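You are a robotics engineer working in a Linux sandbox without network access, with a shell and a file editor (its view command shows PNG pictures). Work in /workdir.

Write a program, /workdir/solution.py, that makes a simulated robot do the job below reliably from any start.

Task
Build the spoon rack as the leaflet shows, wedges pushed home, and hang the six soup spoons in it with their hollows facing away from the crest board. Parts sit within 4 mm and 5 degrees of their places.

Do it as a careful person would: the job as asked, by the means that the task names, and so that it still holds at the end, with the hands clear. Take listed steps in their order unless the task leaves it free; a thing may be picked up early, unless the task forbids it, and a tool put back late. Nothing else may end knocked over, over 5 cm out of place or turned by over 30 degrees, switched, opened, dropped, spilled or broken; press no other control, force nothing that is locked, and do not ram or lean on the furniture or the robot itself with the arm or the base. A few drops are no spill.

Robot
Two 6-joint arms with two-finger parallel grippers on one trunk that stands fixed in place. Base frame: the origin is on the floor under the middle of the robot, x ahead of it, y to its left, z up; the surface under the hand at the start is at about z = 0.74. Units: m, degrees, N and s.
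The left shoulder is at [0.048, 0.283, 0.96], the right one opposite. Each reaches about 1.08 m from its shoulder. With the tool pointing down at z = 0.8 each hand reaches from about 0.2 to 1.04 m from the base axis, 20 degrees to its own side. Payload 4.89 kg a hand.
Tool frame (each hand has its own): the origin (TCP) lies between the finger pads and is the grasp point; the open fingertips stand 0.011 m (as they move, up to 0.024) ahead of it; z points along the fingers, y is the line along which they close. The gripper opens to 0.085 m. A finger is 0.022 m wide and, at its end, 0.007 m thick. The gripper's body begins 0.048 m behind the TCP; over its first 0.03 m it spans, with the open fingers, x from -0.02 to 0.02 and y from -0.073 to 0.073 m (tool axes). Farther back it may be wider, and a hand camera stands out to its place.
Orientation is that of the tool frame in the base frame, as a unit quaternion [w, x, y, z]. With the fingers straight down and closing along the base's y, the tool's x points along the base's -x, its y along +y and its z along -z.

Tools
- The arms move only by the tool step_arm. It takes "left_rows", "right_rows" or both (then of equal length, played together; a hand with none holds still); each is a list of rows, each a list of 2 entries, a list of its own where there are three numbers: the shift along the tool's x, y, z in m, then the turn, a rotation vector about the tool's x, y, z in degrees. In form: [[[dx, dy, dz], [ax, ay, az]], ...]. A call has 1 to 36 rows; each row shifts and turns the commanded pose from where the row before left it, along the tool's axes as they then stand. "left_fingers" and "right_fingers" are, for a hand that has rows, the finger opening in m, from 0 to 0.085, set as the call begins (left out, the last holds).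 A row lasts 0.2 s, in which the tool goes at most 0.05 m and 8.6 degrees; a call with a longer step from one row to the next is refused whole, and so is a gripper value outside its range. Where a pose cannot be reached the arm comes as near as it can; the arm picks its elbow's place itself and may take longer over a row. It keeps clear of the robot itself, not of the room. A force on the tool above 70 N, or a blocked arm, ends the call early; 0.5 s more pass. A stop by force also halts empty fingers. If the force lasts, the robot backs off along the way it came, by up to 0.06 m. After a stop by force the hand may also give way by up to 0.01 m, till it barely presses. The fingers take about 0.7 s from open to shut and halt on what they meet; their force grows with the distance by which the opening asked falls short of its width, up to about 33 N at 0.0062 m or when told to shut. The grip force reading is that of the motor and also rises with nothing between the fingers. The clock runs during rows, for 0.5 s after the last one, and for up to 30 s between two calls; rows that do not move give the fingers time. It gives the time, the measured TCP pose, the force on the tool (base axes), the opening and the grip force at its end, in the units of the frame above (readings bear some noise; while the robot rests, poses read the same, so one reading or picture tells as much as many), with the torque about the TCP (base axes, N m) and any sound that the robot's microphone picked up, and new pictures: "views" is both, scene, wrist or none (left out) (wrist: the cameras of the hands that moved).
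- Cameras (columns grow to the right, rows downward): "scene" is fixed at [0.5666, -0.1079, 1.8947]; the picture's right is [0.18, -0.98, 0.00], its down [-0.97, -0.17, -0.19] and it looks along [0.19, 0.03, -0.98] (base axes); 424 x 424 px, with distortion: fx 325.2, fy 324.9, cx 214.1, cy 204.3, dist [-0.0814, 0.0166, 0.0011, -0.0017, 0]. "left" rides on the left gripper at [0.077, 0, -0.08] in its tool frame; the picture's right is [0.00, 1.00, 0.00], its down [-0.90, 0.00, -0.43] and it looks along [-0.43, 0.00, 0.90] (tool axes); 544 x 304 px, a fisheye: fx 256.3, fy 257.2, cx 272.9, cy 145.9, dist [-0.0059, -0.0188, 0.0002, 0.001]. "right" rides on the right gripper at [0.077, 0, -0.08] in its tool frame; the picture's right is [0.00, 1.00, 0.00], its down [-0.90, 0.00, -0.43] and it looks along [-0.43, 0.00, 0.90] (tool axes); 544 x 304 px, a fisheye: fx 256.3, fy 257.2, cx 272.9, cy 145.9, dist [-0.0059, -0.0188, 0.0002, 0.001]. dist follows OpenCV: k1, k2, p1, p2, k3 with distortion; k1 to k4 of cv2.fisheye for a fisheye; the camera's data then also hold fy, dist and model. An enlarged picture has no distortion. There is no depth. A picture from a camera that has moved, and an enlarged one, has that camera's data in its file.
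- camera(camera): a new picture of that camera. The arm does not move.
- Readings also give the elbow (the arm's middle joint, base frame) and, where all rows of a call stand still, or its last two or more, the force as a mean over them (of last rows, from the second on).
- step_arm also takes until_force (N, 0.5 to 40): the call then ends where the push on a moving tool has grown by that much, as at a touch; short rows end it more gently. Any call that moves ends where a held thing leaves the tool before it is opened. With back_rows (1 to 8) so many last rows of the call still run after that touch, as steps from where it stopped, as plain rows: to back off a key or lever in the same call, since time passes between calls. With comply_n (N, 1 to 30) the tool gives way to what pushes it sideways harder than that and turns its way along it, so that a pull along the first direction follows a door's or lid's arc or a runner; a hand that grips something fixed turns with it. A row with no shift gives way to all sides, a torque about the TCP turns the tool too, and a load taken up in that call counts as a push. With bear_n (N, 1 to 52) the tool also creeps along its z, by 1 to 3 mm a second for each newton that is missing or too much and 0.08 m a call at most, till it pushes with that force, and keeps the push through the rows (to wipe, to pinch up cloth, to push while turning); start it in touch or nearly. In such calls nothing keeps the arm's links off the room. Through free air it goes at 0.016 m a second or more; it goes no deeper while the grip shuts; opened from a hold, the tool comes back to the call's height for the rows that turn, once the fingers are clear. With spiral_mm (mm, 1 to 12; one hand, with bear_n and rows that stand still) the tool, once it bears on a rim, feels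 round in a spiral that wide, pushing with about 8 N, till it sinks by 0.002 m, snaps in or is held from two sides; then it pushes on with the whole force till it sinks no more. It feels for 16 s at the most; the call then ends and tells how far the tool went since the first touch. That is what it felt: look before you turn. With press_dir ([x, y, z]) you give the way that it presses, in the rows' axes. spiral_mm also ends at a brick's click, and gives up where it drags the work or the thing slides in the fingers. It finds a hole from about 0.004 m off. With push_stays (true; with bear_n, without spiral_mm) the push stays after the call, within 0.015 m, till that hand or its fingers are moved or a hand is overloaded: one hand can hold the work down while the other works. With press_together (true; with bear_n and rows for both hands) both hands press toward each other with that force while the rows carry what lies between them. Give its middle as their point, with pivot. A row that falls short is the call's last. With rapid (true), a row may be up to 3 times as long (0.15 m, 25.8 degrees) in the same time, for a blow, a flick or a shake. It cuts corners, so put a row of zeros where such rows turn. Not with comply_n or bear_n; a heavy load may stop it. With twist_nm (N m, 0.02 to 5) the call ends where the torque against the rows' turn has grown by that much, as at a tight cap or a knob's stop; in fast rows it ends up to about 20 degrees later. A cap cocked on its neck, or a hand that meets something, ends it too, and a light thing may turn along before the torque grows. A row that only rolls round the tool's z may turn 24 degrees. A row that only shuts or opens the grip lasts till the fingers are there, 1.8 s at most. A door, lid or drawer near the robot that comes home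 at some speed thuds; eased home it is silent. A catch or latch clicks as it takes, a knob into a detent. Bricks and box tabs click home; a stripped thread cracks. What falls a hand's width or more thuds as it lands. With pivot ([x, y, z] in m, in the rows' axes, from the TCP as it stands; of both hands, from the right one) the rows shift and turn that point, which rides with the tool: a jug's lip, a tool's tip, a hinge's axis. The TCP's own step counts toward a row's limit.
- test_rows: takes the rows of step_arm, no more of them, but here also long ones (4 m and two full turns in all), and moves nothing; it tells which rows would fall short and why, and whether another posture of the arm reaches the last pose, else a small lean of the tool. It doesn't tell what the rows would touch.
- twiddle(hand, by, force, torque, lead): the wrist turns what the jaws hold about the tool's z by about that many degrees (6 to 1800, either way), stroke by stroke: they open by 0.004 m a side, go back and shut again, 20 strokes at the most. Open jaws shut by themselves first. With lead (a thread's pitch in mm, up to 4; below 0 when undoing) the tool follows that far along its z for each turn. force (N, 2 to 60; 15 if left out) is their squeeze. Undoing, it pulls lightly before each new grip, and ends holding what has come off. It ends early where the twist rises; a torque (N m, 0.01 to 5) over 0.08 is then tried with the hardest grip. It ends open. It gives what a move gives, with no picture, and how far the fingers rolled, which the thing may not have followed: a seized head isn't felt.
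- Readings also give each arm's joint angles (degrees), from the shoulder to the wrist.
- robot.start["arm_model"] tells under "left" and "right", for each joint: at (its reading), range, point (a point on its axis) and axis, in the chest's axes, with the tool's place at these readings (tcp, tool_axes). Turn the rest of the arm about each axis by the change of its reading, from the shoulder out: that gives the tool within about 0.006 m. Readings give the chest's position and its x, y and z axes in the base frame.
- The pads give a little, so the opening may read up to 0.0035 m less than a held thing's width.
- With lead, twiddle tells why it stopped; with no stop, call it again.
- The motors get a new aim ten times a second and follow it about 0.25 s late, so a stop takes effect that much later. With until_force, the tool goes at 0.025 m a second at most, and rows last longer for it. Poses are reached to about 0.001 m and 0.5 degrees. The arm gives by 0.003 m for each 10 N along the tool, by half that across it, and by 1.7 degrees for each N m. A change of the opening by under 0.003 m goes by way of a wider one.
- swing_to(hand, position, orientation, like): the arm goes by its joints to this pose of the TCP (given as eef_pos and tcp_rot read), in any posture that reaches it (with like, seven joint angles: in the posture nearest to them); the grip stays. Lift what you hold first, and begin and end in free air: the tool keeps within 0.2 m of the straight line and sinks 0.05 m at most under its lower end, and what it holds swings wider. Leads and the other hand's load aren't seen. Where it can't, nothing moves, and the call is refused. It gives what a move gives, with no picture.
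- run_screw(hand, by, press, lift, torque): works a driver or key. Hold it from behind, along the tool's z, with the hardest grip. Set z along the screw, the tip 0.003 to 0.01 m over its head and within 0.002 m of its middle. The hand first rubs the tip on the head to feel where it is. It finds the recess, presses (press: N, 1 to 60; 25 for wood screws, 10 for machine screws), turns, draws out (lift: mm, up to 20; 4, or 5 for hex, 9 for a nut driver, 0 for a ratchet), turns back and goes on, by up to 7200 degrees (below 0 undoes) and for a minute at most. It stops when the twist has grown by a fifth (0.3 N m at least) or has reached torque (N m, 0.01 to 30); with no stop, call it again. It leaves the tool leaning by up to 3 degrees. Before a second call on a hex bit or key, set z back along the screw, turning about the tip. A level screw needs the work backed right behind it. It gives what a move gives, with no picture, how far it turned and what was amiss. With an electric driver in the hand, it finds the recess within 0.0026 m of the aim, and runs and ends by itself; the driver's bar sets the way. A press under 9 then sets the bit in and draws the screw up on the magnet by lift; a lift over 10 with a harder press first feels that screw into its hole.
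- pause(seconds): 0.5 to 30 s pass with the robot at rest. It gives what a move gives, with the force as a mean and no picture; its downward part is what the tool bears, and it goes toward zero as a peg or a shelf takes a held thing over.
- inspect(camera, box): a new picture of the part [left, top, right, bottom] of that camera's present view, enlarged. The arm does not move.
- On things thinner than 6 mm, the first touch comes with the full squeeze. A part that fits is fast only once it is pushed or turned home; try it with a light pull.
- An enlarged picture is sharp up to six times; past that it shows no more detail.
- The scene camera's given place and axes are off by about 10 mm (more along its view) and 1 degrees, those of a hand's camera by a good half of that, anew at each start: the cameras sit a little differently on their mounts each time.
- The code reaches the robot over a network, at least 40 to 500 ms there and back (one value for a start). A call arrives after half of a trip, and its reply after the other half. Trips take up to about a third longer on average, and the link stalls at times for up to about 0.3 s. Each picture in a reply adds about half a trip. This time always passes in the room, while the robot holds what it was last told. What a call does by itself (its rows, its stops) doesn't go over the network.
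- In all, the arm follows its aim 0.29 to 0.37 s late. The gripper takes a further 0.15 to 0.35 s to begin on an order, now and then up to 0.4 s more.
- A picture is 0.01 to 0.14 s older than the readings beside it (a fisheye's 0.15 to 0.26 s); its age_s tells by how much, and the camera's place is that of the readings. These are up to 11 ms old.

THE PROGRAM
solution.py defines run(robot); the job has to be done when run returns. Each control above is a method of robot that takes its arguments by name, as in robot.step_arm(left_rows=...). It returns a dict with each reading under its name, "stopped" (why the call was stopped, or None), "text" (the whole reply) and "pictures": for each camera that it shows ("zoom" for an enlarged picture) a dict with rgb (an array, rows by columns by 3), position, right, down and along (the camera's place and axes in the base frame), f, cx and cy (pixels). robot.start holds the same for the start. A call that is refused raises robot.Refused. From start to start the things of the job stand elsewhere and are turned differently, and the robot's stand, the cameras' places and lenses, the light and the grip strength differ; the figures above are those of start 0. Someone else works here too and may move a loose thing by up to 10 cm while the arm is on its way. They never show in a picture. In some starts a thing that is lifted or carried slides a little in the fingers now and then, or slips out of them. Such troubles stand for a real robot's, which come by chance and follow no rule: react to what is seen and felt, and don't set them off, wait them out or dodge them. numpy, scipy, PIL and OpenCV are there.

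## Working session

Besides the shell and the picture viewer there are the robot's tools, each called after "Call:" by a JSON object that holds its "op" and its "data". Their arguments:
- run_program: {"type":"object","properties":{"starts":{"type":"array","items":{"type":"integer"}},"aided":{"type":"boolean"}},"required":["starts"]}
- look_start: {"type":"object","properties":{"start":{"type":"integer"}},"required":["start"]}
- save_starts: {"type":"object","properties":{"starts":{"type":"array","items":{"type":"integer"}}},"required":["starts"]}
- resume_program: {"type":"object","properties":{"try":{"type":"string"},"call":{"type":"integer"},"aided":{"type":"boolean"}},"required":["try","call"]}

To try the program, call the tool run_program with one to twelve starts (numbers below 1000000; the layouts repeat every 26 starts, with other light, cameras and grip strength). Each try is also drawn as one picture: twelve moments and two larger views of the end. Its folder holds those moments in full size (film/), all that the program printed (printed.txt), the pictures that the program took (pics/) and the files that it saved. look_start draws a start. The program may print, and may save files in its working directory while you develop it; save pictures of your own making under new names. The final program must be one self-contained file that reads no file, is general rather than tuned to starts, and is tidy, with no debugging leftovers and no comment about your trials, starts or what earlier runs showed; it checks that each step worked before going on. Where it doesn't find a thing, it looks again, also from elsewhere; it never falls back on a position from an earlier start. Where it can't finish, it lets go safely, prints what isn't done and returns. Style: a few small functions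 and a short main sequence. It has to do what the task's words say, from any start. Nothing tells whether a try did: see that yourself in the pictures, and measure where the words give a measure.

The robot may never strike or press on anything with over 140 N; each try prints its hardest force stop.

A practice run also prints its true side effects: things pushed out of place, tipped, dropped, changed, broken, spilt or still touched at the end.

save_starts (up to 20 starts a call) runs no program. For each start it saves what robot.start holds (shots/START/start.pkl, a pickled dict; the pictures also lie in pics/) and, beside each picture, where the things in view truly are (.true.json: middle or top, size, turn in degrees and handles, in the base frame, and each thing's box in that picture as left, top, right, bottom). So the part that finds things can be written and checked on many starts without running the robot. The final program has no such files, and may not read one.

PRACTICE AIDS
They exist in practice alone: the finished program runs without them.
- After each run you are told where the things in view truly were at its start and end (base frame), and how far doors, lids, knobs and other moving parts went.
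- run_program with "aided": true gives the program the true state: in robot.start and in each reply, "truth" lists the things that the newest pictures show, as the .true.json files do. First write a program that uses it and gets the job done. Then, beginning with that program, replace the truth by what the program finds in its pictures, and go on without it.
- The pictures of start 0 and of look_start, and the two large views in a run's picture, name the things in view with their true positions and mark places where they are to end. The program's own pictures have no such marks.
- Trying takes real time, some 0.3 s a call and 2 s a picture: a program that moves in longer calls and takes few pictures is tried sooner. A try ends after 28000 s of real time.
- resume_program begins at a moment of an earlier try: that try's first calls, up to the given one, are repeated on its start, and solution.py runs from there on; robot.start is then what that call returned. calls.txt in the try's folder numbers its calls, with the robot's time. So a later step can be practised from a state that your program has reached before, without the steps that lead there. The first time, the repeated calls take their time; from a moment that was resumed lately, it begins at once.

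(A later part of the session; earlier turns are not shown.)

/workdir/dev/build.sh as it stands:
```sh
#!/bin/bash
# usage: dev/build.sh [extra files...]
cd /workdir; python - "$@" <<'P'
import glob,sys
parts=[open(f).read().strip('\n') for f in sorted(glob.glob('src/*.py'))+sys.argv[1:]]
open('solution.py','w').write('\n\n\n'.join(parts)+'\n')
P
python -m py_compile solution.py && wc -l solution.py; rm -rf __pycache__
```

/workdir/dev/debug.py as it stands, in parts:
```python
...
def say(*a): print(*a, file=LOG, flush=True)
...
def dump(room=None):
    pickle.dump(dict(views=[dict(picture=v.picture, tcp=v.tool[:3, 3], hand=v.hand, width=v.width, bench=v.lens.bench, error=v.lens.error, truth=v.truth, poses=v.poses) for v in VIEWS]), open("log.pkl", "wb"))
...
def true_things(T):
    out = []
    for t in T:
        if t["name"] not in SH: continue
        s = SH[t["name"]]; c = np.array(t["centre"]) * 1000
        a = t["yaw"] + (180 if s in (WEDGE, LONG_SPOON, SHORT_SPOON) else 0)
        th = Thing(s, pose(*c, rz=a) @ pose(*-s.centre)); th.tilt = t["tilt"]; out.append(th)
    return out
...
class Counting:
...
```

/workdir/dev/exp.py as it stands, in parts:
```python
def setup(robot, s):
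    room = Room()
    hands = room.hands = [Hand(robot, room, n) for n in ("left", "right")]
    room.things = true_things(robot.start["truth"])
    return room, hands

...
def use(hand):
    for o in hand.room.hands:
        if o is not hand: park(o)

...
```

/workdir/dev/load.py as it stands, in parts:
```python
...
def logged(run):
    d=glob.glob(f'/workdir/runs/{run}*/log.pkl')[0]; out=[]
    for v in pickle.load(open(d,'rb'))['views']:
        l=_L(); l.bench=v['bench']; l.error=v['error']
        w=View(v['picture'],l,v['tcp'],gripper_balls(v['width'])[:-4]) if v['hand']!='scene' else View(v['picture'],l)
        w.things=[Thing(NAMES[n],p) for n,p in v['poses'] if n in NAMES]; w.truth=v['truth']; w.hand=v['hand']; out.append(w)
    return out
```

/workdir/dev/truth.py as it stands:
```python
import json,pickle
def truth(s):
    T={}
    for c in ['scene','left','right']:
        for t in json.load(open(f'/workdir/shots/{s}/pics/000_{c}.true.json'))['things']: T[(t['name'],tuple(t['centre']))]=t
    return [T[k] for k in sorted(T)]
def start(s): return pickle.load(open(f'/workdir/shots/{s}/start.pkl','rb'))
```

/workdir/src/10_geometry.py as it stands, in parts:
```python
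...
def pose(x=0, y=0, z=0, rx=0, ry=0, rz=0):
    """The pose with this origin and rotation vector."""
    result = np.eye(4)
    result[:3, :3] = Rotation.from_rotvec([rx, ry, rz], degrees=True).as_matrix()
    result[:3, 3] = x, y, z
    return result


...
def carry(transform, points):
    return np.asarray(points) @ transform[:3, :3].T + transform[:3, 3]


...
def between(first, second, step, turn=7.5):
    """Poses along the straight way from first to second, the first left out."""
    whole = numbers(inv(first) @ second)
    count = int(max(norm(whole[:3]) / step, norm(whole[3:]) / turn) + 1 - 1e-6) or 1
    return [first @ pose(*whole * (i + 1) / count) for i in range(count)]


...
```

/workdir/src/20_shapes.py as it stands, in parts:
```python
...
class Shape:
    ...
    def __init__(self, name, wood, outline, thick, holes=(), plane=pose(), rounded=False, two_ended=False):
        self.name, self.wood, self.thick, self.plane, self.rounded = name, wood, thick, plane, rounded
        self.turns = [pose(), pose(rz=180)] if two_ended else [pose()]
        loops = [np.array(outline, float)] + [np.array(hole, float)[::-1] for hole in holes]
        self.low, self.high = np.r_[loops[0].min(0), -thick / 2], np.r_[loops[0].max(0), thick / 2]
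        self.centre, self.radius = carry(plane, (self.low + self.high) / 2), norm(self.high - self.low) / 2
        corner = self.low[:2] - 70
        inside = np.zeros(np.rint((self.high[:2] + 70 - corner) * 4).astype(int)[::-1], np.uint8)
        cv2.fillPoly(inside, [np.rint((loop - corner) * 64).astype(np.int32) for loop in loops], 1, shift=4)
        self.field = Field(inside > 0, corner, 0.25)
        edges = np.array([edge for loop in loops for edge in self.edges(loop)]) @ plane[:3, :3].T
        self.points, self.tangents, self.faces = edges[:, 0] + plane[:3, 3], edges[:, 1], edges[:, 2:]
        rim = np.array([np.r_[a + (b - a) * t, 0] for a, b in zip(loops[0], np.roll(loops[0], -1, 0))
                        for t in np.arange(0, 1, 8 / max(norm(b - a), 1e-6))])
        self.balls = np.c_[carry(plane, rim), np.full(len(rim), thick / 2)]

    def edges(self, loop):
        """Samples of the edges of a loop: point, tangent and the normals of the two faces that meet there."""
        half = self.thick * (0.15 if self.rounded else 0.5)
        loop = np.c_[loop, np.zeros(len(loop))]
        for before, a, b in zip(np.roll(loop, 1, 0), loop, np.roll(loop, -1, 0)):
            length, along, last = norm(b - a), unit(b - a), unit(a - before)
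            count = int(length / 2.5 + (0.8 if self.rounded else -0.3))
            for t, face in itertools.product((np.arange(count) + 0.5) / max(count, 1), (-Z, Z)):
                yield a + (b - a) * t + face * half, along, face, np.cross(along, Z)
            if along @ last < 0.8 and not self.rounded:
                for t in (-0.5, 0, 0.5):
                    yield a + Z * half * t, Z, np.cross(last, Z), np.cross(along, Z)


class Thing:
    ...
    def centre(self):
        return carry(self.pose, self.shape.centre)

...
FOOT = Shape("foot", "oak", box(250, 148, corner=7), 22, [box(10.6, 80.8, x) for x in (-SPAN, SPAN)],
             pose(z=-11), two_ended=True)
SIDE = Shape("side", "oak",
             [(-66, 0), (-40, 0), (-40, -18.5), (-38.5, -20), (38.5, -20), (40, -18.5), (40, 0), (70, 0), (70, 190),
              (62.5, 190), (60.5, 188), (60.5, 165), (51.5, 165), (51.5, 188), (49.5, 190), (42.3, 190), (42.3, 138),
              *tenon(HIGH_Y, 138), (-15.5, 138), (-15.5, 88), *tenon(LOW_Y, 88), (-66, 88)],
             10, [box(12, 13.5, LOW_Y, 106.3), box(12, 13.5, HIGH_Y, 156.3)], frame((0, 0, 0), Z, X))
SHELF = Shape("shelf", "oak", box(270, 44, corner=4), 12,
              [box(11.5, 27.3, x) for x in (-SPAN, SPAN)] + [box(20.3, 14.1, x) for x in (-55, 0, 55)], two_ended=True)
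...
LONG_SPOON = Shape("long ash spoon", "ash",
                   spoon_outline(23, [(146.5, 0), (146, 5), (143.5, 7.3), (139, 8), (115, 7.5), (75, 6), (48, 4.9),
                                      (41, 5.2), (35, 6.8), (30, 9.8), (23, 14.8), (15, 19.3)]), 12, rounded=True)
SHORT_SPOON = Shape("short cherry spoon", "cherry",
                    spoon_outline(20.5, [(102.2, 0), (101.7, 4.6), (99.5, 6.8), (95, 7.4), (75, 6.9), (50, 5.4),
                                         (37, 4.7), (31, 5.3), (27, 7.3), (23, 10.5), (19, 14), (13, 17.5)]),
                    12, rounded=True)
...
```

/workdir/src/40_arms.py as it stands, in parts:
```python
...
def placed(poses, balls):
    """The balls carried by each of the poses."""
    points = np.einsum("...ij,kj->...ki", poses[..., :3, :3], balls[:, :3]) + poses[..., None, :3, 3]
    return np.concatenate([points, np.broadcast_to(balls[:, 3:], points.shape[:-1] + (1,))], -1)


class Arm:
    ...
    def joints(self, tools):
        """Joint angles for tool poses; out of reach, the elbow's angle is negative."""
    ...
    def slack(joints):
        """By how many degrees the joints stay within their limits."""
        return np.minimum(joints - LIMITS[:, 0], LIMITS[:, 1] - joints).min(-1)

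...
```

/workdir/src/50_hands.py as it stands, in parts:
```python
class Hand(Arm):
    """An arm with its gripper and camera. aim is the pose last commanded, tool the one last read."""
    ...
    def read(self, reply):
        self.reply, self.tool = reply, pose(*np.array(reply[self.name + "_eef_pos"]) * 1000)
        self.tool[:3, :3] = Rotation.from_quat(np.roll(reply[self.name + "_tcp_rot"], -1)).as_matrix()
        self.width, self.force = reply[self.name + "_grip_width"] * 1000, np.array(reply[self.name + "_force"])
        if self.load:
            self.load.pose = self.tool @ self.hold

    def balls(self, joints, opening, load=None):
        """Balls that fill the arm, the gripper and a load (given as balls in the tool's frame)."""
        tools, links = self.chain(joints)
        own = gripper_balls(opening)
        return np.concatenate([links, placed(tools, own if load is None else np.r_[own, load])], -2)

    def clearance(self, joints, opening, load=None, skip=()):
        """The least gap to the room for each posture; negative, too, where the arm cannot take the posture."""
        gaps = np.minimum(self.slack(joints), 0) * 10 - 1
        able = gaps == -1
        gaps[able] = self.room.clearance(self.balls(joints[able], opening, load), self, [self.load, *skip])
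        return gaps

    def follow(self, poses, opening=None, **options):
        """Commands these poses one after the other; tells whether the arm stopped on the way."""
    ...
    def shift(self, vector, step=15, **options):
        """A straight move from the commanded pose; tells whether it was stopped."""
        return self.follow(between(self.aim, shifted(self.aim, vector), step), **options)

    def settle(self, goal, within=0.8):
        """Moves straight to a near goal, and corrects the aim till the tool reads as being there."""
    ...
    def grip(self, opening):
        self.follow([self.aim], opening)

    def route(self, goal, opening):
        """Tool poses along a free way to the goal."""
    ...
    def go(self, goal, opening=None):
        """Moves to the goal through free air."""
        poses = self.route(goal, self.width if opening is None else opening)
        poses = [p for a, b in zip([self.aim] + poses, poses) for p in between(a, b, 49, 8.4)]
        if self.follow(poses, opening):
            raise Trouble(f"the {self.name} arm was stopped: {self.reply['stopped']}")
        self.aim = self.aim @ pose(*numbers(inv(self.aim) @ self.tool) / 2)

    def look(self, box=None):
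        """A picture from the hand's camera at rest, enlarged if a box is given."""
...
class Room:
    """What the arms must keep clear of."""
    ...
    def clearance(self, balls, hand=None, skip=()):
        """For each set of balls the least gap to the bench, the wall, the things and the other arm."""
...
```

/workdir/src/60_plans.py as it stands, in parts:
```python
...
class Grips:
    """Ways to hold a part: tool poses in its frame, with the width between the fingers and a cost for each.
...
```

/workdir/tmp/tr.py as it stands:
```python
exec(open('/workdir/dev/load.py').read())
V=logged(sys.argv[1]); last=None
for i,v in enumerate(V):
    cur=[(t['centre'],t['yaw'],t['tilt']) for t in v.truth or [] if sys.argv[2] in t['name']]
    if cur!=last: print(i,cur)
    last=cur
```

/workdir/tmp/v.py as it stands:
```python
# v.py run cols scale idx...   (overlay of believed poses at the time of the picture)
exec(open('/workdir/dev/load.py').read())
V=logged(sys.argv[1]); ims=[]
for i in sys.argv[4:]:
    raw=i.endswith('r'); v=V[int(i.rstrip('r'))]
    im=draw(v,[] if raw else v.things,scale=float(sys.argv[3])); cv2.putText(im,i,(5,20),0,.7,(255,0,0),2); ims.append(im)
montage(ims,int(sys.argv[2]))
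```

```bash
cd /workdir; cut -c1-170 runs/012_start4/log.txt | grep -v option | grep -v "^  [lr] t[0-9]* n[0-9]*   at" | grep -v "fit locate\|fit pregr\|: 8}" | sed 's/stopped in row/STOP/; s/(.* hand.*//'
```

```text
== a side 0.22184696791468345 left 10 [-0.    0.34 -0.94] [ 0.   -0.94 -0.34] [798. 181. 852.]
  l t20 n34 open 34.0  at [776.7 182.3 938.7] err [ 0.43 -1.07 -0.64] 0.19 F [-0.4  0.3  0.3] w34.7 g0  
  l t31 n1 open 0.0  at [789.8 182.1 901.6] err [-0.27  0.66  0.59] 0.13 F [0.5 0.7 0.2] w9.8 g31  
  fit in hand [4] support 0.77 seen 112 [-0.64  0.19  1.41 -0.11  0.62 -0.16]
  fit in hand [5] support 0.79 seen 112 [-0.74  0.13  1.15  0.09 -0.84 -0.01]
  fit rack [5] support 0.88 seen 241 [-0.21 -0.52  0.    0.    0.   -0.03]
  l t50 n8  {'until_force': 10} at [ 827. -122.  899.] err [ 0.66  0.79 -0.04] 0.41 F [0.2 0.9 1.2] w9.8 g31 STOP 8 
  in [ 0.61  0.31  2.94  0.29 -0.11  0.08]
  l t52 n1 open 34.0  at [ 827.2 -122.2  898.5] err [ 0.86  0.59 -0.54] 0.13 F [ 0.3 -0.5 -0.3] w34.5 g0  
  fit after [7] support 0.84 seen 202 [-0.4   1.19 -2.11  0.2  -0.14 -0.08]
  after [ 0.63  0.89  0.27  0.01 -0.25  0.  ]
  TRUE foot [837. -22. 751.] -92.0 | believed [837.04 -21.93 751.  ] -92.07663158126475
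  TRUE side centre in rack [100.04   2.59  85.  ] yaw 0.07663158126474912 tilt 0 | believed [100.25   2.87  85.27]
== a side 0.0 left 10 [ 0. -0. -1.] [ 0. -1.  0.] [805. 261. 852.]
  l t69 n14 open 34.0  at [817.4 258.4 949.6] err [-0.06 -1.77 -0.43] 0.32 F [ 0.  -0.3  0.2] w34.5 g0  
  l t80 n1 open 0.0  at [817.5 259.4 910.3] err [-0.29  0.32  0.73] 0.15 F [-0.1  0.3  0.1] w10.0 g31  
  fit in hand [12] support 0.75 seen 106 [-0.42  0.17  0.51 -0.06 -0.09 -0.02]
  fit in hand [13] support 0.80 seen 106 [-0.59  0.24  0.97 -0.11  0.07 -0.13]
  fit rack [13] support 0.88 seen 586 [ 0.66  0.58  0.   -0.   -0.    0.04]
  l t97 n8  {'until_force': 10} at [856.1  76.3 905.4] err [ 0.55 -0.72  0.07] 0.10 F [-1.2  1.2  1.3] w10.0 g31 STOP 8 
  in [ 0.22  0.42  0.17 -0.05  0.12  0.09]
  l t98 n1 open 34.0  at [857.1  76.7 905.5] err [ 1.55 -0.32  0.17] 0.10 F [-0.1 -0.2 -0.7] w34.2 g0  
  fit after [15] support 0.77 seen 187 [-0.22 -0.98 -0.41 -0.05 -0.25 -0.02]
  after [-0.06  0.35 -0.14 -0.1  -0.14  0.07]
  TRUE foot [837. -22. 751.] -92.0 | believed [837.59 -22.61 751.  ] -92.03813379179218
  TRUE side centre in rack [-99.74   1.86  85.  ] yaw 0.03813379179217691 tilt 0 | believed [-100.27    2.49   84.86]
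== the lower shelf 0.0 left 44 [ 0.  0. -1.] [-1.  0.  0.] [625. -18. 760.]
  l t116 n13 open 58.0  at [626.4 -17.3 817.3] err [0.79 0.52 0.59] 0.22 F [-0.2 -0.4  0.4] w58.3 g0  
  l t124 n1 open 0.0  at [625.2 -17.2 777. ] err [1.01 0.97 1.28] 0.26 F [-0.6 -0.2  0.8] w44.0 g30  
  fit in hand [20] support 0.84 seen 207 [-0.54  0.12  0.62 -0.6  -0.48  0.24]
  fit in hand [21] support 0.85 seen 203 [-0.4   0.17  0.3  -0.27 -0.24  0.23]
  fit rack [21] support 0.46 seen 248 [-0.74 -0.76 -0.   -0.   -0.   -0.45]
  l t144 n12  {'until_force': 10} at [797.4 -19.6 908.2] err [0.77 0.22 0.15] 0.49 F [-0.5 -0.7  1.7] w44.0 g31 STOP 5 
  in [ 0.71  0.81 34.71  0.51 -0.1  -0.  ]
  l t162 n1  {'bear_n': 15, 'spiral_mm': 5, 'press_dir': [-0.003905424503018927, 0.0019907168531928285, 0.9999903923067771]} at [803.9 -17.5 900.2] err [ 7.27  2.32 -7.85
   text: .01, 0.0] | right_grip_width: 0.0854 | right_grip_force: 0.1 | right_joint angles: [0.3, -12.1, 0.0, 105.5, 95.2, 90.1, 0.4] | right_elbow: [-0.0296, -0.4122, 1.
  in [-0.98  7.34 26.77  1.05 -2.36 -1.29]
  l t164 n9  {'until_force': 10} at [804.1 -16.9 898.6] err [ 0.2   0.6  -0.15] 0.37 F [-1.1 -0.2  0.5] w44.0 g30 STOP 4 
  in [-1.53  7.41 25.18  0.73 -2.53 -1.38]
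  l t165 n1 open 58.0  at [804.1 -17.1 898.6] err [ 0.2   0.4  -0.15] 0.81 F [ 0.5  0.2 -0.4] w58.0 g0  
  fit after [23] support 0.29 seen 270 [ 0.12  2.84 -1.34  0.06  1.13  0.11]
  after [-1.25 10.23 23.85  0.72 -0.83 -1.75]
  TRUE foot [848. -23. 751.] -91.0 | believed [836.86 -21.85 751.  ] -92.48999416031818
  TRUE shelf centre in rack [  1.45 -29.82  94.  ] yaw 1.4899941603181759 tilt 0 | believed [ -1.25 -29.77 117.85]
== the upper shelf 0.25629141235912783 left 44 [ 0.34  0.   -0.94] [-0.94  0.   -0.34] [700. -16. 760.]
  l t182 n20 open 58.0  at [698.7  26.5 816.8] err [-0.4   0.95 -0.07] 0.08 F [-0.8  0.9 -0.6] w58.4 g0  
  l t192 n1 open 0.0  at [699.4  12.1 778.9] err [-1.26  0.83 -0.14] 0.19 F [-0.5  0.8 -0.2] w44.1 g30  
  fit in hand [28] support 0.25 seen 155 [ 1.44  0.05 -1.18 -0.01  0.67  0.54]
  fit in hand [29] support 0.42 seen 153 [-1.85 -0.1  -1.51 -0.14 -0.31 -1.27]
  fit rack [29] support 0.33 seen 243 [ 0.57  1.04  0.   -0.    0.    0.32]
  l t214 n12  {'until_force': 10} at [853.9   7.  915. ] err [-0.63  1.    0.42] 0.13 F [-0.3 -0.4  0. ] w0.3 g23  
  in [-0.22  0.28 -7.91  0.14 -0.06 -0.05]
  l t216 n1 open 58.0  at [853.9   7.  915.1] err [-0.63  1.    0.52] 0.13 F [-0.2  0.9  0.5] w58.2 g0  
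  fit after [31] support 0.29 seen 247 [-0.77 -3.12 -0.58 -0.26  1.99  0.13]
  after [-1.   -2.84 -8.4  -0.12  1.93  0.09]
  TRUE foot [848. -23. 751.] -91.0 | believed [837.87 -22.46 751.  ] -92.17333751812099
== a wedge 106.3397559541107 left 13 [ 0.77  0.   -0.64] [-0.64  0.   -0.77] [685. 162. 746.]
  l t233 n9 open 29.0  at [628.6 150.2 791.9] err [ 0.95 -0.56  0.32] 0.17 F [-0.1  0.4 -0.1] w29.0 g0  
  l t244 n1 open 0.0  at [656.8 156.5 765.6] err [-0.55  0.45 -0.6 ] 0.27 F [-0.3  0.3 -0.3] w13.7 g31  
  fit in hand [36] support 0.72 seen 15 [-0.44 -0.01  0.04  0.04  0.12  0.01]
  fit in hand [37] support 0.64 seen 15 [-0.4   0.1   0.11 -0.47 -0.24  0.03]
  fit rack [37] support 0.58 seen 374 [ 0.47  2.56  0.   -0.    0.    0.63]
  l t262 n4  {'until_force': 2} at [805.1 139.1 887. ] err [-0.48  0.29 -0.24] 0.33 F [-0.3 -0.4 -0.4] w13.7 g31 STOP 4 
  down [-31.81   0.23  -0.59   0.13   0.13  -0.27]
  l t265 n5  {'until_force': 3} at [805.7 132.  887.3] err [0.31 0.19 0.06] 0.45 F [ 0.2 -0.3 -0.1] w13.7 g31 STOP 5 
  in [-24.73   1.1   -0.29   0.28   0.14  -0.2 ]
  TRUE foot [848. -25. 751.] -91.0 | believed [840.41 -23.03 751.  ] -91.54753676505344
  TRUE wedge centre in rack [-125.   -39.8  106. ] yaw -0.45246323494654916 tilt 1 | believed [-125.01  -38.92  105.84]
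  l t268 n1 open 29.0  at [805.7 132.3 887.4] err [0.31 0.49 0.16] 0.40 F [0.2 0.5 0.7] w29.0 g0  
  fit rack [41, 42] support 0.57 seen 1661 [ 1.95  7.24 -0.    0.    0.    0.46]
  fit it [41, 42] support 0.80 seen 94 [-0.99 -0.43  0.12  0.   -0.29 -0.34]
  now [-28.36  -5.63  -0.08   0.16  -0.12  -1.15]
  TRUE foot [848. -25. 751.] -91.0 | believed [847.59 -25.18 751.  ] -91.08319860736566
  TRUE wedge centre in rack [-129.33  -46.05  106.  ] yaw -0.9168013926343264 tilt 0 | believed [-128.36  -45.63  105.92]
  l t286 n20 open 0.0  at [806.1 183.5 905. ] err [-1.18  2.73 -1.39] 0.18 F [-0.4  1.5  0.3] w0.0 g25  
  pushed; finger moved 4.166460463983911
  pushed; finger moved 10.08859945547297
  pushed; finger moved 14.476186178319685
  pushed; finger moved 19.279836703909243
  pushed; finger moved 24.391484132362237
  l t300 n4 open 40.0  at [805.6 164.4 912.8] err [-1.54 -1.05  2.12] 0.29 F [-0.2 -0.4 -0.3] w40.2 g0  
  fit rack [44, 45] support 0.58 seen 1680 [ 1.65 -0.43 -0.    0.    0.    0.5 ]
  fit it [44, 45] support 0.78 seen 74 [ 1.76  0.43 -0.2  -0.04 -0.02 -4.18]
  now [-28.63  -3.67  -0.27   0.12  -0.14  -5.83]
  TRUE foot [848. -33. 751.] -89.99999999999999 | believed [847.57 -34.65 751.  ] -89.4951623625606
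  TRUE wedge centre in rack [-129.04  -43.43  106.  ] yaw -5.504837637439394 tilt 0 | believed [-128.63  -43.67  105.73]
== a wedge 2.3746957189211897 left 13 [ 0.17  0.   -0.98] [-0.98  0.   -0.17] [660. 403. 746.]
  l t327 n13 open 29.0  at [633.3 396.8 805.9] err [ 0.69  0.21 -0.67] 0.24 F [ 0.1 -0.1 -0.1] w28.7 g0  
  l t336 n1 open 0.0  at [638.5 398.2 767.3] err [-1.55  0.33  0.52] 0.20 F [ 0.5 -0.2 -1.1] w14.4 g30  
  fit in hand [50] support 0.92 seen 36 [-0.52  0.05 -0.02 -0.21  0.45 -0.35]
  fit in hand [51] support 0.80 seen 36 [-0.42  0.1  -0.09 -0.21  0.24  0.03]
  fit rack [51] support 0.71 seen 446 [-1.06  0.18 -0.   -0.    0.    0.05]
  l t353 n4  {'until_force': 2} at [861.3 120.3 935.8] err [ 0.1  -0.21  1.32] 0.40 F [0.8 0.9 0.2] w14.4 g31  
  down [-31.32   0.68  -3.3   -0.    -0.13   0.34]
  l t356 n5  {'until_force': 3} at [861.  112.2 934.3] err [-0.28  0.09 -0.18] 0.39 F [0.6 0.3 0.5] w14.4 g31 STOP 5 
  in [-23.22   0.28  -4.8    0.    -0.14   0.26]
  TRUE foot [848. -36. 751.] -89.99999999999999 | believed [847.74 -33.58 751.  ] -89.44824864271416
  TRUE wedge centre in rack [-123.46   14.46  150.99] yaw 0.4482486427141339 tilt 1 | believed [-123.64   14.9   151.39]
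  l t359 n1 open 29.0  at [861.1 112.6 934.5] err [-0.18  0.49  0.02] 0.40 F [ 0.8 -1.2  0. ] w29.2 g0  
  fit rack [55, 56] support 0.62 seen 1307 [ 2.17 -0.22  0.    0.    0.   -0.19]
  fit it [55, 56] support 0.27 seen 86 [ 1.69  0.27 -0.05 -0.05  0.02  1.4 ]
  now [-24.17   0.5   -4.65  -0.05  -0.12   1.93]
  TRUE foot [848. -36. 751.] -89.99999999999999 | believed [847.55 -35.75 751.  ] -89.63894041605191
  l t377 n16 open 0.0  at [859.4 141.3 963.3] err [-0.31  0.77 -0.53] 0.45 F [0.6 0.  0.7] w0.1 g24  
  pushed; finger moved 5.0610782048312695
  pushed; finger moved 9.061855704319699
  pushed; finger moved 14.862581910779342
  pushed; finger moved 19.855609258725757
  pushed; finger moved 24.55925394239869
  l t394 n4 open 40.0  at [858.7 123.8 968.9] err [0.01 2.56 0.22] 0.37 F [-0.5  0.1  0. ] w40.0 g0  
  fit rack [58, 59] support 0.63 seen 1326 [-0.11 -0.67 -0.    0.    0.    0.29]
  fit it [58, 59] support 0.45 seen 78 [-0.7   1.61 -0.01 -0.22  0.08 -6.15]
  now [-24.72   3.39  -4.66  -0.27  -0.04  -4.5 ]
  TRUE foot [848. -36. 751.] -89.99999999999999 | believed [847.33 -35.89 751.  ] -89.71168448527585
== the crest board 1.3201257320746014 left 8 [ 0.77  0.   -0.64] [-0.64  0.   -0.77] [810. 341. 791.]
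  l t419 n15 open 32.0  at [751.1 345.2 849.4] err [-0.95 -0.82  0.26] 0.23 F [-0.2 -1.  -0.1] w31.8 g0  
  l t427 n1 open 0.0  at [782.5 343.3 823.5] err [-0.4   0.67 -0.23] 0.26 F [-0.1  0.3 -0.9] w7.8 g31  
  fit in hand [64] support 0.67 seen 21 [-1.08  0.08  0.75  0.28  0.5  -0.05]
  fit in hand [65] support 0.53 seen 19 [-0.25  0.13  0.42  0.37  0.52 -0.28]
  fit rack [65] support 0.73 seen 116 [-0.49  0.08 -0.   -0.   -0.   -0.15]
  l t447 n13  {'until_force': 10} at [902.1  -6.4 988.7] err [-0.13  0.82 -0.15] 0.57 F [ 2.6 -0.8  2. ] w7.8 g31 STOP 13 
  in [-0.05 -0.86 -0.32  0.15 -0.29  0.29]
  l t449 n1 open 32.0  at [901.4  -6.6 988.6] err [-0.83  0.62 -0.25] 0.26 F [ 0.  -1.2  0.4] w32.1 g0  
  fit after [67] support 0.76 seen 67 [ 0.48  1.66 -0.3  -0.73  0.53  0.01]
  after [-0.26 -0.66 -0.89 -0.59  0.6  -0.06]
  TRUE foot [848. -36. 751.] -89.99999999999999 | believed [847.4 -35.4 751. ] -89.85912916838772
  TRUE crest board centre in rack [ -0.26  56.61 194.  ] yaw -0.14087083161226133 tilt 0 | believed [  0.2   55.79 193.1 ]
== a long spoon 2.241626416361201 right 10 [ 0.17  0.   -0.98] [ 0.98 -0.    0.17] [ 702. -253.  760.]
  r t469 n12 open 28.0  at [ 721.4 -254.6  822. ] err [0.29 0.31 0.21] 0.14 F [0.7 0.3 0.1] w27.9 g0  
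  r t478 n1 open 0.0  at [ 715.7 -254.6  782.9] err [-1.12 -0.16  0.78] 0.38 F [ 0.3  0.  -0.3] w23.8 g31  
  fit in hand [72] support 0.55 seen 119 [ 0.23  0.13  0.46 -0.59 -0.53 -0.07]
  fit in hand [73] support 0.68 seen 118 [ 0.11  0.09 -0.28 -0.39  0.51 -0.36]
  fit rack [73] support 0.49 seen 481 [-0.35  0.17  0.   -0.    0.    0.25]
  r t499 n18  {'until_force': 3} at [839.2 -34.3 927.6] err [-0.16  0.42 -1.18] 0.14 F [ 0.  -0.1  0.6] w22.4 g31  
  in [-0.85  0.17 34.06  0.01  0.12  0.1 ]
  TRUE foot [848. -36. 751.] -89.99999999999999 | believed [847.57 -35.05 751.  ] -89.60470205878325
  TRUE long ash spoon centre in rack [ -0.95  14.45 156.  ] yaw 265.60470205878323 tilt 88 | believed [ -0.98  13.21 151.31]
  r t502 n1 open 18.0  at [839.2 -34.3 927.7] err [-0.16  0.42 -1.08] 0.14 F [ 0.3 -0.3  0.1] w22.4 g13  
```

```bash
cd /workdir && python tmp/tr.py 012 foot | head -5; grep -n "" runs/012_start4/log.txt | sed -n '/== the lower/,/== a wedge/p' | grep -v option | cut -c1-150 | sed -n '10,24p;40,52p'; python tmp/v.py 012 3 1.15 20 21 22 27 28 29 70 71 72
```

```text
0 [([0.837, -0.022, 0.751], -92.0, 0)]
21 [([0.848, -0.023, 0.751], -91.0, 0)]
40 [([0.848, -0.025, 0.751], -91.0, 0)]
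43 [([0.848, -0.033, 0.751], -90.0, 0)]
54 [([0.848, -0.036, 0.751], -90.0, 0)]
84:  l t124 n1 open 0.0  at [625.2 -17.2 777. ] err [1.01 0.97 1.28] 0.26 F [-0.6 -0.2  0.8] w44.0 g30  
85:  l t127 n4   at [625.1 -17.  808. ] err [0.91 1.17 0.28] 0.24 F [-0.3  0.  -1.4] w44.0 g31  
86:  fit in hand [20] support 0.84 seen 207 [-0.54  0.12  0.62 -0.6  -0.48  0.24]
87:  l t133 n17   at [799.4 -18.9 919.6] err [ 1.76  1.48 -0.6 ] 0.13 F [-0.7  0.4 -0.7] w44.0 g30  
88:  fit in hand [21] support 0.85 seen 203 [-0.4   0.17  0.3  -0.27 -0.24  0.23]
89:  fit rack [21] support 0.46 seen 248 [-0.74 -0.76 -0.   -0.   -0.   -0.45]
90:  l t136 n1   at [796.8 -18.  912.3] err [0.82 1.63 0.5 ] 0.27 F [-1.1  0.5 -0.6] w44.0 g30  
91:  l t137 n1   at [796.7 -20.  911.3] err [0.73 0.26 0.06] 0.30 F [-0.2 -0.2 -1.6] w44.0 g30  
92:  l t138 n1   at [796.8 -19.9 911.5] err [ 0.79 -0.31  0.14] 0.44 F [ 0.6  0.  -0.3] w44.0 g30  
93:  l t139 n1   at [795.9 -18.8 912.7] err [-0.1   0.19  1.35] 0.53 F [ 0.5 -0.2 -0.9] w44.0 g31  
94:  l t140 n1   at [796.6 -17.6 911.8] err [0.07 1.44 1.17] 0.32 F [ 0.7 -0.7 -0.5] w44.0 g30  
95:  l t141 n1   at [796.8 -19.2 911.1] err [0.17 0.62 0.65] 0.26 F [ 0.   0.  -1.7] w44.0 g31  
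96:  l t144 n12  {'until_force': 10} at [797.4 -19.6 908.2] err [0.77 0.22 0.15] 0.49 F [-0.5 -0.7  1.7] w44.0 g31 stopped in row 5 (left hand): the f
97:  in [ 0.71  0.81 34.71  0.51 -0.1  -0.  ]
98:  l t162 n1  {'bear_n': 15, 'spiral_mm': 5, 'press_dir': [-0.003905424503018927, 0.0019907168531928285, 0.9999903923067771]} at [803.9 -17.5 900.2]
117:  fit pregrasp [24, 25, 26] support 0.84 seen 904 [ 0.38  0.08 -0.11  0.18  0.17 -0.03]
118:  l t185 n3   at [699.3  16.6 795.8] err [-0.24  0.29  1.43] 0.30 F [ 0.4 -0.2  0.9] w58.1 g0  
119:  l t186 n1   at [698.9  17.1 794.3] err [-0.68  0.65  0.95] 0.20 F [0.3 0.6 0.2] w58.1 g0  
120:  l t188 n3  {'until_force': 8} at [699.   12.1 781.8] err [-0.78  0.06  0.68] 0.30 F [-0.6  0.2  0.6] w58.1 g0  
121:  l t189 n1   at [699.1  11.3 778.7] err [-1.23  0.05  0.08] 0.34 F [-1.  -0.1  0.6] w58.1 g0  
122:  l t190 n1   at [699.6  12.1 779. ] err [-1.06  0.83 -0.04] 0.34 F [ 0.  -0.4 -0.3] w58.1 g0  
123:  l t192 n1 open 0.0  at [699.4  12.1 778.9] err [-1.26  0.83 -0.14] 0.19 F [-0.5  0.8 -0.2] w44.1 g30  
124:  l t196 n4   at [698.3  12.1 811.2] err [-2.36  0.83  0.16] 0.19 F [-0.6  0.8  0.2] w0.3 g23 stopped in row 4 (left hand): the held thing left th
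125:  fit in hand [28] support 0.25 seen 155 [ 1.44  0.05 -1.18 -0.01  0.67  0.54]
126:  l t203 n20   at [849.6   5.3 971.1] err [-2.99 -0.77 -0.88] 0.35 F [-0.4  0.1  0.3] w0.3 g24  
127:  fit in hand [29] support 0.42 seen 153 [-1.85 -0.1  -1.51 -0.14 -0.31 -1.27]
128:  fit rack [29] support 0.33 seen 243 [ 0.57  1.04  0.   -0.    0.    0.32]
129:  l t206 n2   at [854.    7.5 960.7] err [-1.23  0.36 -0.68] 0.12 F [-0.4 -0.3  0.4] w0.3 g23  
```

View /workdir/tmp/a.png

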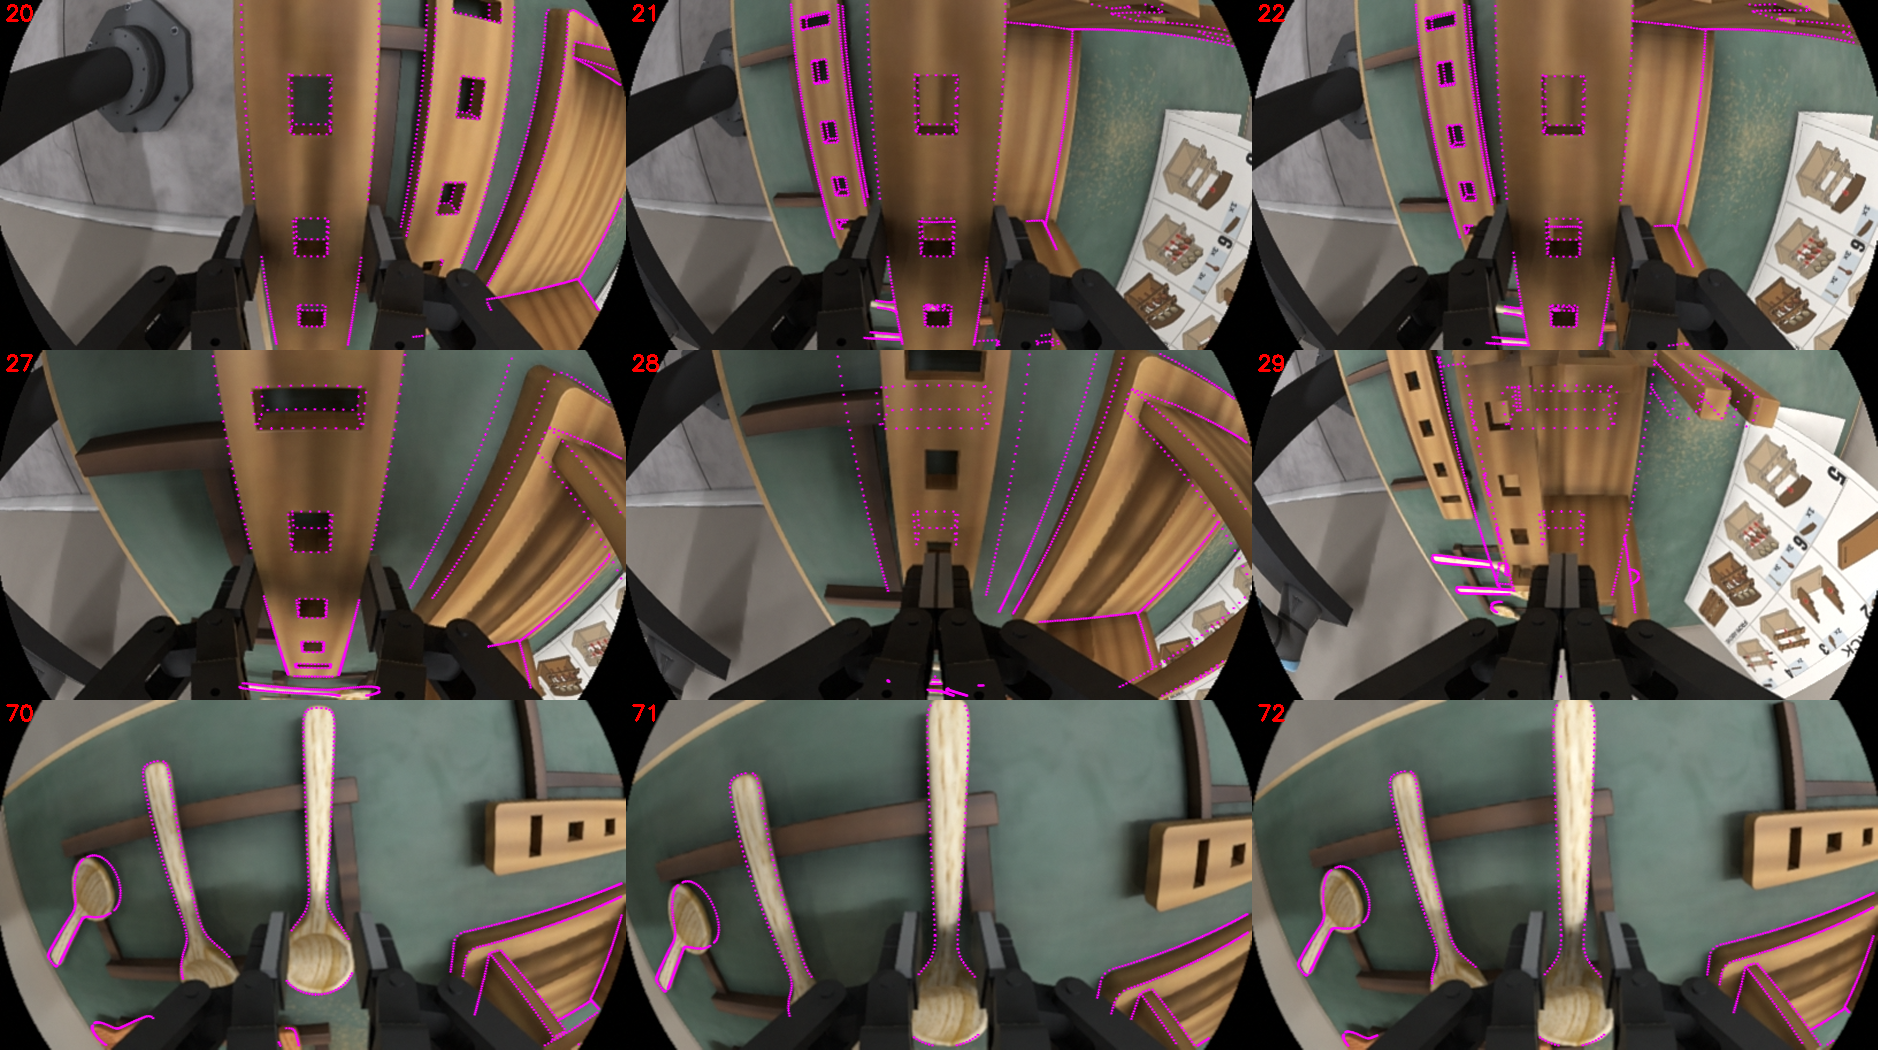

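```bash
cd /workdir && cat > tmp/t4.py <<'E'
exec(open('/workdir/dev/load.py').read())
V=logged('012'); a,b=V[20],V[21]
room=Room(); room.things=a.things
class Rb: pass
rb=Rb(); rb.start=start(4)
L=Hand(rb,room,'left'); room.hands=[L]
L.load=min([t for t in a.things if t.shape is SHELF],key=lambda t:norm(t.centre-a.tool[:3,3])); L.hold=inv(a.tool)@L.load.pose; L.aim=a.tool; L.width=44
P=L.route(b.tool,44)
load=placed(L.hold,SHELF.balls)
for p in P:
    B=L.balls(L.joints(p),44,load); g=room.clearance(B[:,None],L,[L.load]); print(p[:3,3],g.min(),g.argmin(),len(B)-len(load),B[g.argmin()])
print([ (t.shape.name,t.centre) for t in a.things if t.shape in(SIDE,FOOT)])
E
python tmp/t4.py; ls runs/012_start4/film
```

```text
[625.73 -17.08 834.31] 52.19254647401822 18 65 [654.31  -5.44 812.67   0.  ]
[635.3  -18.42 860.96] 74.28874520613769 99 65 [654.41  98.23 843.39   6.  ]
[667.28 -23.   870.85] 71.23620305583884 72 65 [ 690.68 -122.51  853.76    6.  ]
[691.32 -25.35 878.68] 48.869178643553596 72 65 [ 714.01 -125.03  861.59    6.  ]
[709.4  -26.42 884.81] 34.30401536677003 72 65 [ 731.53 -126.22  867.72    6.  ]
[722.97 -26.78 889.56] 26.311715425786183 72 65 [ 744.66 -126.68  872.47    6.  ]
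[733.17 -26.77 893.23] 20.202923336929242 72 65 [ 754.51 -126.74  876.13    6.  ]
[740.82 -26.6  896.04] 12.94581091961938 72 65 [ 761.91 -126.62  878.94    6.  ]
[746.86 -26.35 898.29] 7.125 73 65 [ 767.81 -118.42  881.18    6.  ]
[752.81 -26.   900.55] 1.4413728713989258 73 65 [ 773.57 -118.12  883.44    6.  ]
[758.74 -25.55 902.83] -2.5877259352448276 72 65 [ 779.17 -125.71  885.72    6.  ]
[764.65 -24.98 905.14] -3.125 72 65 [ 784.85 -125.19  888.03    6.  ]
[770.53 -24.3  907.48] -0.875 72 65 [ 790.5  -124.56  890.36    6.  ]
[776.37 -23.5  909.85] 1.625 72 65 [ 796.1  -123.8   892.73    6.  ]
[782.18 -22.57 912.24] 3.875 72 65 [ 801.66 -122.91  895.11    6.  ]
[787.94 -21.5  914.66] 5.125 72 65 [ 807.18 -121.89  897.53    6.  ]
[793.65 -20.28 917.12] -0.125 72 65 [ 812.63 -120.72  899.98    6.  ]
[799.3 -18.9 919.6] -3.5754902362823486 72 65 [ 818.02 -119.39  902.45    6.  ]
[('foot', array([837.59, -22.61, 751.  ])), ('side', array([ 836.03, -122.62,  847.  ])), ('side', array([843.15,  77.25, 847.  ]))]
00_0s.png
01_25s.png
02_52s.png
03_76s.png
04_100s.png
05_133s.png
06_172s.png
07_216s.png
08_270s.png
09_340s.png
10_420s.png
11_503s.png
```

```bash
cd /workdir
python - <<'E'
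s=open('/workdir/src/20_shapes.py').read()
old=s[s.index("        rim = np.array("):s.index("    def edges(")]
s=s.replace(old,'''        rim = np.array([np.r_[a + (b - a) * t, z] for a, b in zip(loops[0], np.roll(loops[0], -1, 0))
                        for t in np.arange(0, 1, 8 / max(norm(b - a), 1e-6)) for z in (-thick / 2, thick / 2)])
        self.balls = np.c_[carry(plane, rim), np.zeros(len(rim))]

''')
open('/workdir/src/20_shapes.py','w').write(s)
E
cat > dev/e4.py <<'E'
def run(robot):
    robot = Counting(robot)
    room, (L, R) = setup(robot, 4)
    room.wall = np.array([0, 1, 0, 620.])
    try:
        use(R)
        for shape, xs in ((LONG_SPOON, (135, 110, 90, 75, 62, 50, 40, 0)), (SHORT_SPOON, (90, 70, 55, 42, 32, 0))):
            flat = [t for t in room.things if t.shape is shape and t.tilt == 0 and t.centre[1] > -420]
            if not flat: continue
            th = min(flat, key=lambda t: t.centre[0] - t.centre[1])
            for x in xs:
                g = Grips(10, 25, Y, [((x, 0, -6), 0)], [0]) if x else Grips(44, 20, Y, [((x, 0, -6), 0)], [0])
                i = np.argmin(abs(R.joints(th.pose @ g.poses)[:, 5])); goal = th.pose @ g.poses[i]
                if R.slack(R.joints(goal @ pose(z=-25))) < 0: continue
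                R.go(goal @ pose(z=-25), g.opening); R.settle(goal, 1.2); R.grip(0); say("WIDTH", shape.name, x, R.width); R.grip(g.opening); R.shift(25 * Z)
        use(L)
        th = min([t for t in room.things if t.shape is SHELF], key=lambda t: t.centre[0])
        for x, tl in ((0, 0), (22, 20), (22, 20), (0, 0), (22, 30), (22, 20), (45, 0), (0, 0)):
            s = 1 if th.pose[1, 0] < 0 else -1
            g = Grips(44, 14, Y, [((-x * s, 0, -6), 0)], [tl * s])
            i = np.argmin(abs(L.joints(th.pose @ g.poses)[:, 5] - 80)); goal = th.pose @ g.poses[i]
            L.go(goal @ pose(z=-25), g.opening); L.settle(goal, 1.2); L.grip(0); L.shift(32 * Z, 8); L.shift(60 * Z, 20); L.shift(-60 * Z, 20)
            v = L.look(); t2 = min([t for t in true_things(v.truth) if t.shape is SHELF], key=lambda t: norm(t.centre - th.centre - 32 * Z))
            say("LIFT", x, tl, L.width, t2.centre - th.centre, t2.tilt)
            L.shift(-34 * Z, 5, until_force=4); L.grip(g.opening); L.follow(between(L.aim, L.aim @ pose(z=-30), 10))
            v = L.look(); t2 = min([t for t in true_things(v.truth) if t.shape is SHELF], key=lambda t: norm(t.centre - th.centre)); th.pose = t2.pose
    finally:
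        dump()
E
dev/build.sh dev/debug.py dev/exp.py dev/e4.py
```

```text
980 solution.py
```

Call:
{"op": "run_program", "data": {"starts": [4,7,0], "aided": true}}

```text
start 4: the program ran to its end; ended at 281 s after 174 calls; force stops 0; side effects: none; picture: runs/013_start4/film.png
truly, at the start (base frame, m): rack foot middle [0.837, -0.022, 0.751], turned -92.0 degrees; rack side middle [0.798, 0.181, 0.852], turned -95.0 degrees; rack side middle [0.805, 0.261, 0.852], turned -95.0 degrees; rack shelf middle [0.625, -0.018, 0.76], turned -89.0 degrees; wedge middle [0.685, 0.162, 0.746], turned -169.0 degrees; wedge middle [0.66, 0.403, 0.746], turned -166.0 degrees; rack shelf middle [0.7, -0.016, 0.76], turned -89.0 degrees; wedge middle [0.661, 0.25, 0.746], turned 20.0 degrees; wedge middle [0.913, 0.452, 0.746], turned 40.0 degrees; crest board middle [0.81, 0.341, 0.791], turned -5.0 degrees; short cherry soup spoon middle [0.89, -0.296, 0.76], turned 0.0 degrees; short cherry soup spoon middle [0.936, -0.5, 0.756], turned -80.0 degrees; short cherry soup spoon middle [0.848, -0.471, 0.76], turned -67.0 degrees; long ash soup spoon middle [0.702, -0.253, 0.76], turned -8.0 degrees; long ash soup spoon middle [0.713, -0.337, 0.76], turned 0.0 degrees; long ash soup spoon middle [0.728, -0.473, 0.75], turned 120.0 degrees
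truly, at the end (base frame, m): rack foot middle [0.837, -0.022, 0.751], turned -92.0 degrees; rack side middle [0.798, 0.181, 0.852], turned -95.0 degrees; rack side middle [0.805, 0.261, 0.852], turned -95.0 degrees; rack shelf middle [0.627, -0.019, 0.76], turned -89.0 degrees; wedge middle [0.685, 0.162, 0.746], turned -169.0 degrees; wedge middle [0.66, 0.403, 0.746], turned -166.0 degrees; rack shelf middle [0.7, -0.016, 0.76], turned -89.0 degrees; wedge middle [0.661, 0.25, 0.746], turned 20.0 degrees; wedge middle [0.913, 0.452, 0.746], turned 40.0 degrees; crest board middle [0.81, 0.341, 0.791], turned -5.0 degrees; short cherry soup spoon middle [0.89, -0.296, 0.76], turned -1.0 degrees; short cherry soup spoon middle [0.936, -0.5, 0.756], turned -80.0 degrees; short cherry soup spoon middle [0.848, -0.471, 0.76], turned -67.0 degrees; long ash soup spoon middle [0.702, -0.253, 0.76], turned -9.0 degrees; long ash soup spoon middle [0.713, -0.337, 0.76], turned 0.0 degrees; long ash soup spoon middle [0.728, -0.473, 0.75], turned 120.0 degrees

start 7: the program ran to its end; ended at 267 s after 162 calls; force stops 0; side effects: none; picture: runs/013_start7/film.png
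truly, at the start (base frame, m): rack foot middle [0.945, -0.023, 0.751], turned -87.0 degrees; rack side middle [0.887, 0.18, 0.852], turned -90.0 degrees; rack side middle [0.887, 0.26, 0.852], turned -90.0 degrees; rack shelf middle [0.689, -0.052, 0.76], turned -94.0 degrees; wedge middle [0.82, 0.05, 0.746], turned -95.0 degrees; wedge middle [1.066, 0.082, 0.746], turned 54.0 degrees; rack shelf middle [0.764, -0.058, 0.76], turned -94.0 degrees; wedge middle [0.773, 0.228, 0.746], turned -76.0 degrees; wedge middle [0.927, 0.412, 0.746], turned -24.0 degrees; crest board middle [0.885, 0.34, 0.791], turned 0.0 degrees; short cherry soup spoon middle [0.926, -0.242, 0.76], turned 1.0 degrees; short cherry soup spoon middle [0.797, -0.52, 0.746], turned 153.0 degrees; short cherry soup spoon middle [0.937, -0.346, 0.76], turned 9.0 degrees; long ash soup spoon middle [0.742, -0.26, 0.76], turned 0.0 degrees; long ash soup spoon middle [0.743, -0.338, 0.76], turned 0.0 degrees; long ash soup spoon middle [0.743, -0.416, 0.76], turned 0.0 degrees
truly, at the end (base frame, m): rack foot middle [0.945, -0.023, 0.751], turned -87.0 degrees; rack side middle [0.887, 0.18, 0.852], turned -90.0 degrees; rack side middle [0.887, 0.26, 0.852], turned -90.0 degrees; rack shelf middle [0.687, -0.052, 0.76], turned -94.0 degrees; wedge middle [0.82, 0.05, 0.746], turned -95.0 degrees; wedge middle [1.066, 0.082, 0.746], turned 54.0 degrees; rack shelf middle [0.764, -0.058, 0.76], turned -94.0 degrees; wedge middle [0.773, 0.228, 0.746], turned -76.0 degrees; wedge middle [0.927, 0.412, 0.746], turned -24.0 degrees; crest board middle [0.885, 0.34, 0.791], turned 0.0 degrees; short cherry soup spoon middle [0.926, -0.242, 0.76], turned 1.0 degrees; short cherry soup spoon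 middle [0.797, -0.52, 0.746], turned 153.0 degrees; short cherry soup spoon middle [0.937, -0.346, 0.76], turned 9.0 degrees; long ash soup spoon middle [0.742, -0.26, 0.76], turned 0.0 degrees; long ash soup spoon middle [0.743, -0.338, 0.76], turned 0.0 degrees; long ash soup spoon middle [0.743, -0.416, 0.76], turned 0.0 degrees

start 0: the program ran to its end; ended at 280 s after 176 calls; force stops 0; side effects: none; picture: runs/013_start0/film.png
truly, at the start (base frame, m): rack foot middle [0.9, 0.027, 0.751], turned 84.0 degrees; rack side middle [0.892, 0.226, 0.852], turned -95.0 degrees; rack side middle [0.9, 0.305, 0.852], turned -95.0 degrees; rack shelf middle [0.69, 0.043, 0.759], turned -96.0 degrees; wedge middle [0.78, 0.232, 0.746], turned -34.0 degrees; wedge middle [0.687, 0.412, 0.746], turned 174.0 degrees; rack shelf middle [0.755, -0.026, 0.76], turned -92.0 degrees; wedge middle [0.715, 0.268, 0.746], turned 50.0 degrees; wedge middle [0.78, 0.316, 0.746], turned 70.0 degrees; crest board middle [0.906, 0.385, 0.791], turned -5.0 degrees; short cherry soup spoon middle [0.908, -0.23, 0.76], turned 0.0 degrees; short cherry soup spoon middle [0.953, -0.329, 0.76], turned -80.0 degrees; short cherry soup spoon middle [0.922, -0.501, 0.746], turned 159.0 degrees; long ash soup spoon middle [0.739, -0.223, 0.76], turned -3.0 degrees; long ash soup spoon middle [0.735, -0.301, 0.76], turned -3.0 degrees; long ash soup spoon middle [0.731, -0.445, 0.75], turned 64.0 degrees
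truly, at the end (base frame, m): rack foot middle [0.9, 0.027, 0.751], turned 84.0 degrees; rack side middle [0.892, 0.226, 0.852], turned -95.0 degrees; rack side middle [0.9, 0.305, 0.852], turned -95.0 degrees; rack shelf middle [0.69, 0.042, 0.759], turned -96.0 degrees; wedge middle [0.78, 0.232, 0.746], turned -34.0 degrees; wedge middle [0.687, 0.412, 0.746], turned 174.0 degrees; rack shelf middle [0.756, -0.027, 0.76], turned -93.0 degrees; wedge middle [0.715, 0.268, 0.746], turned 50.0 degrees; wedge middle [0.78, 0.316, 0.746], turned 70.0 degrees; crest board middle [0.906, 0.385, 0.791], turned -5.0 degrees; short cherry soup spoon middle [0.908, -0.23, 0.76], turned 2.0 degrees; short cherry soup spoon middle [0.972, -0.326, 0.746], turned -84.0 degrees; short cherry soup spoon middle [0.922, -0.501, 0.746], turned 159.0 degrees; long ash soup spoon middle [0.739, -0.223, 0.76], turned -3.0 degrees; long ash soup spoon middle [0.735, -0.301, 0.76], turned -3.0 degrees; long ash soup spoon middle [0.731, -0.445, 0.75], turned 64.0 degrees
```

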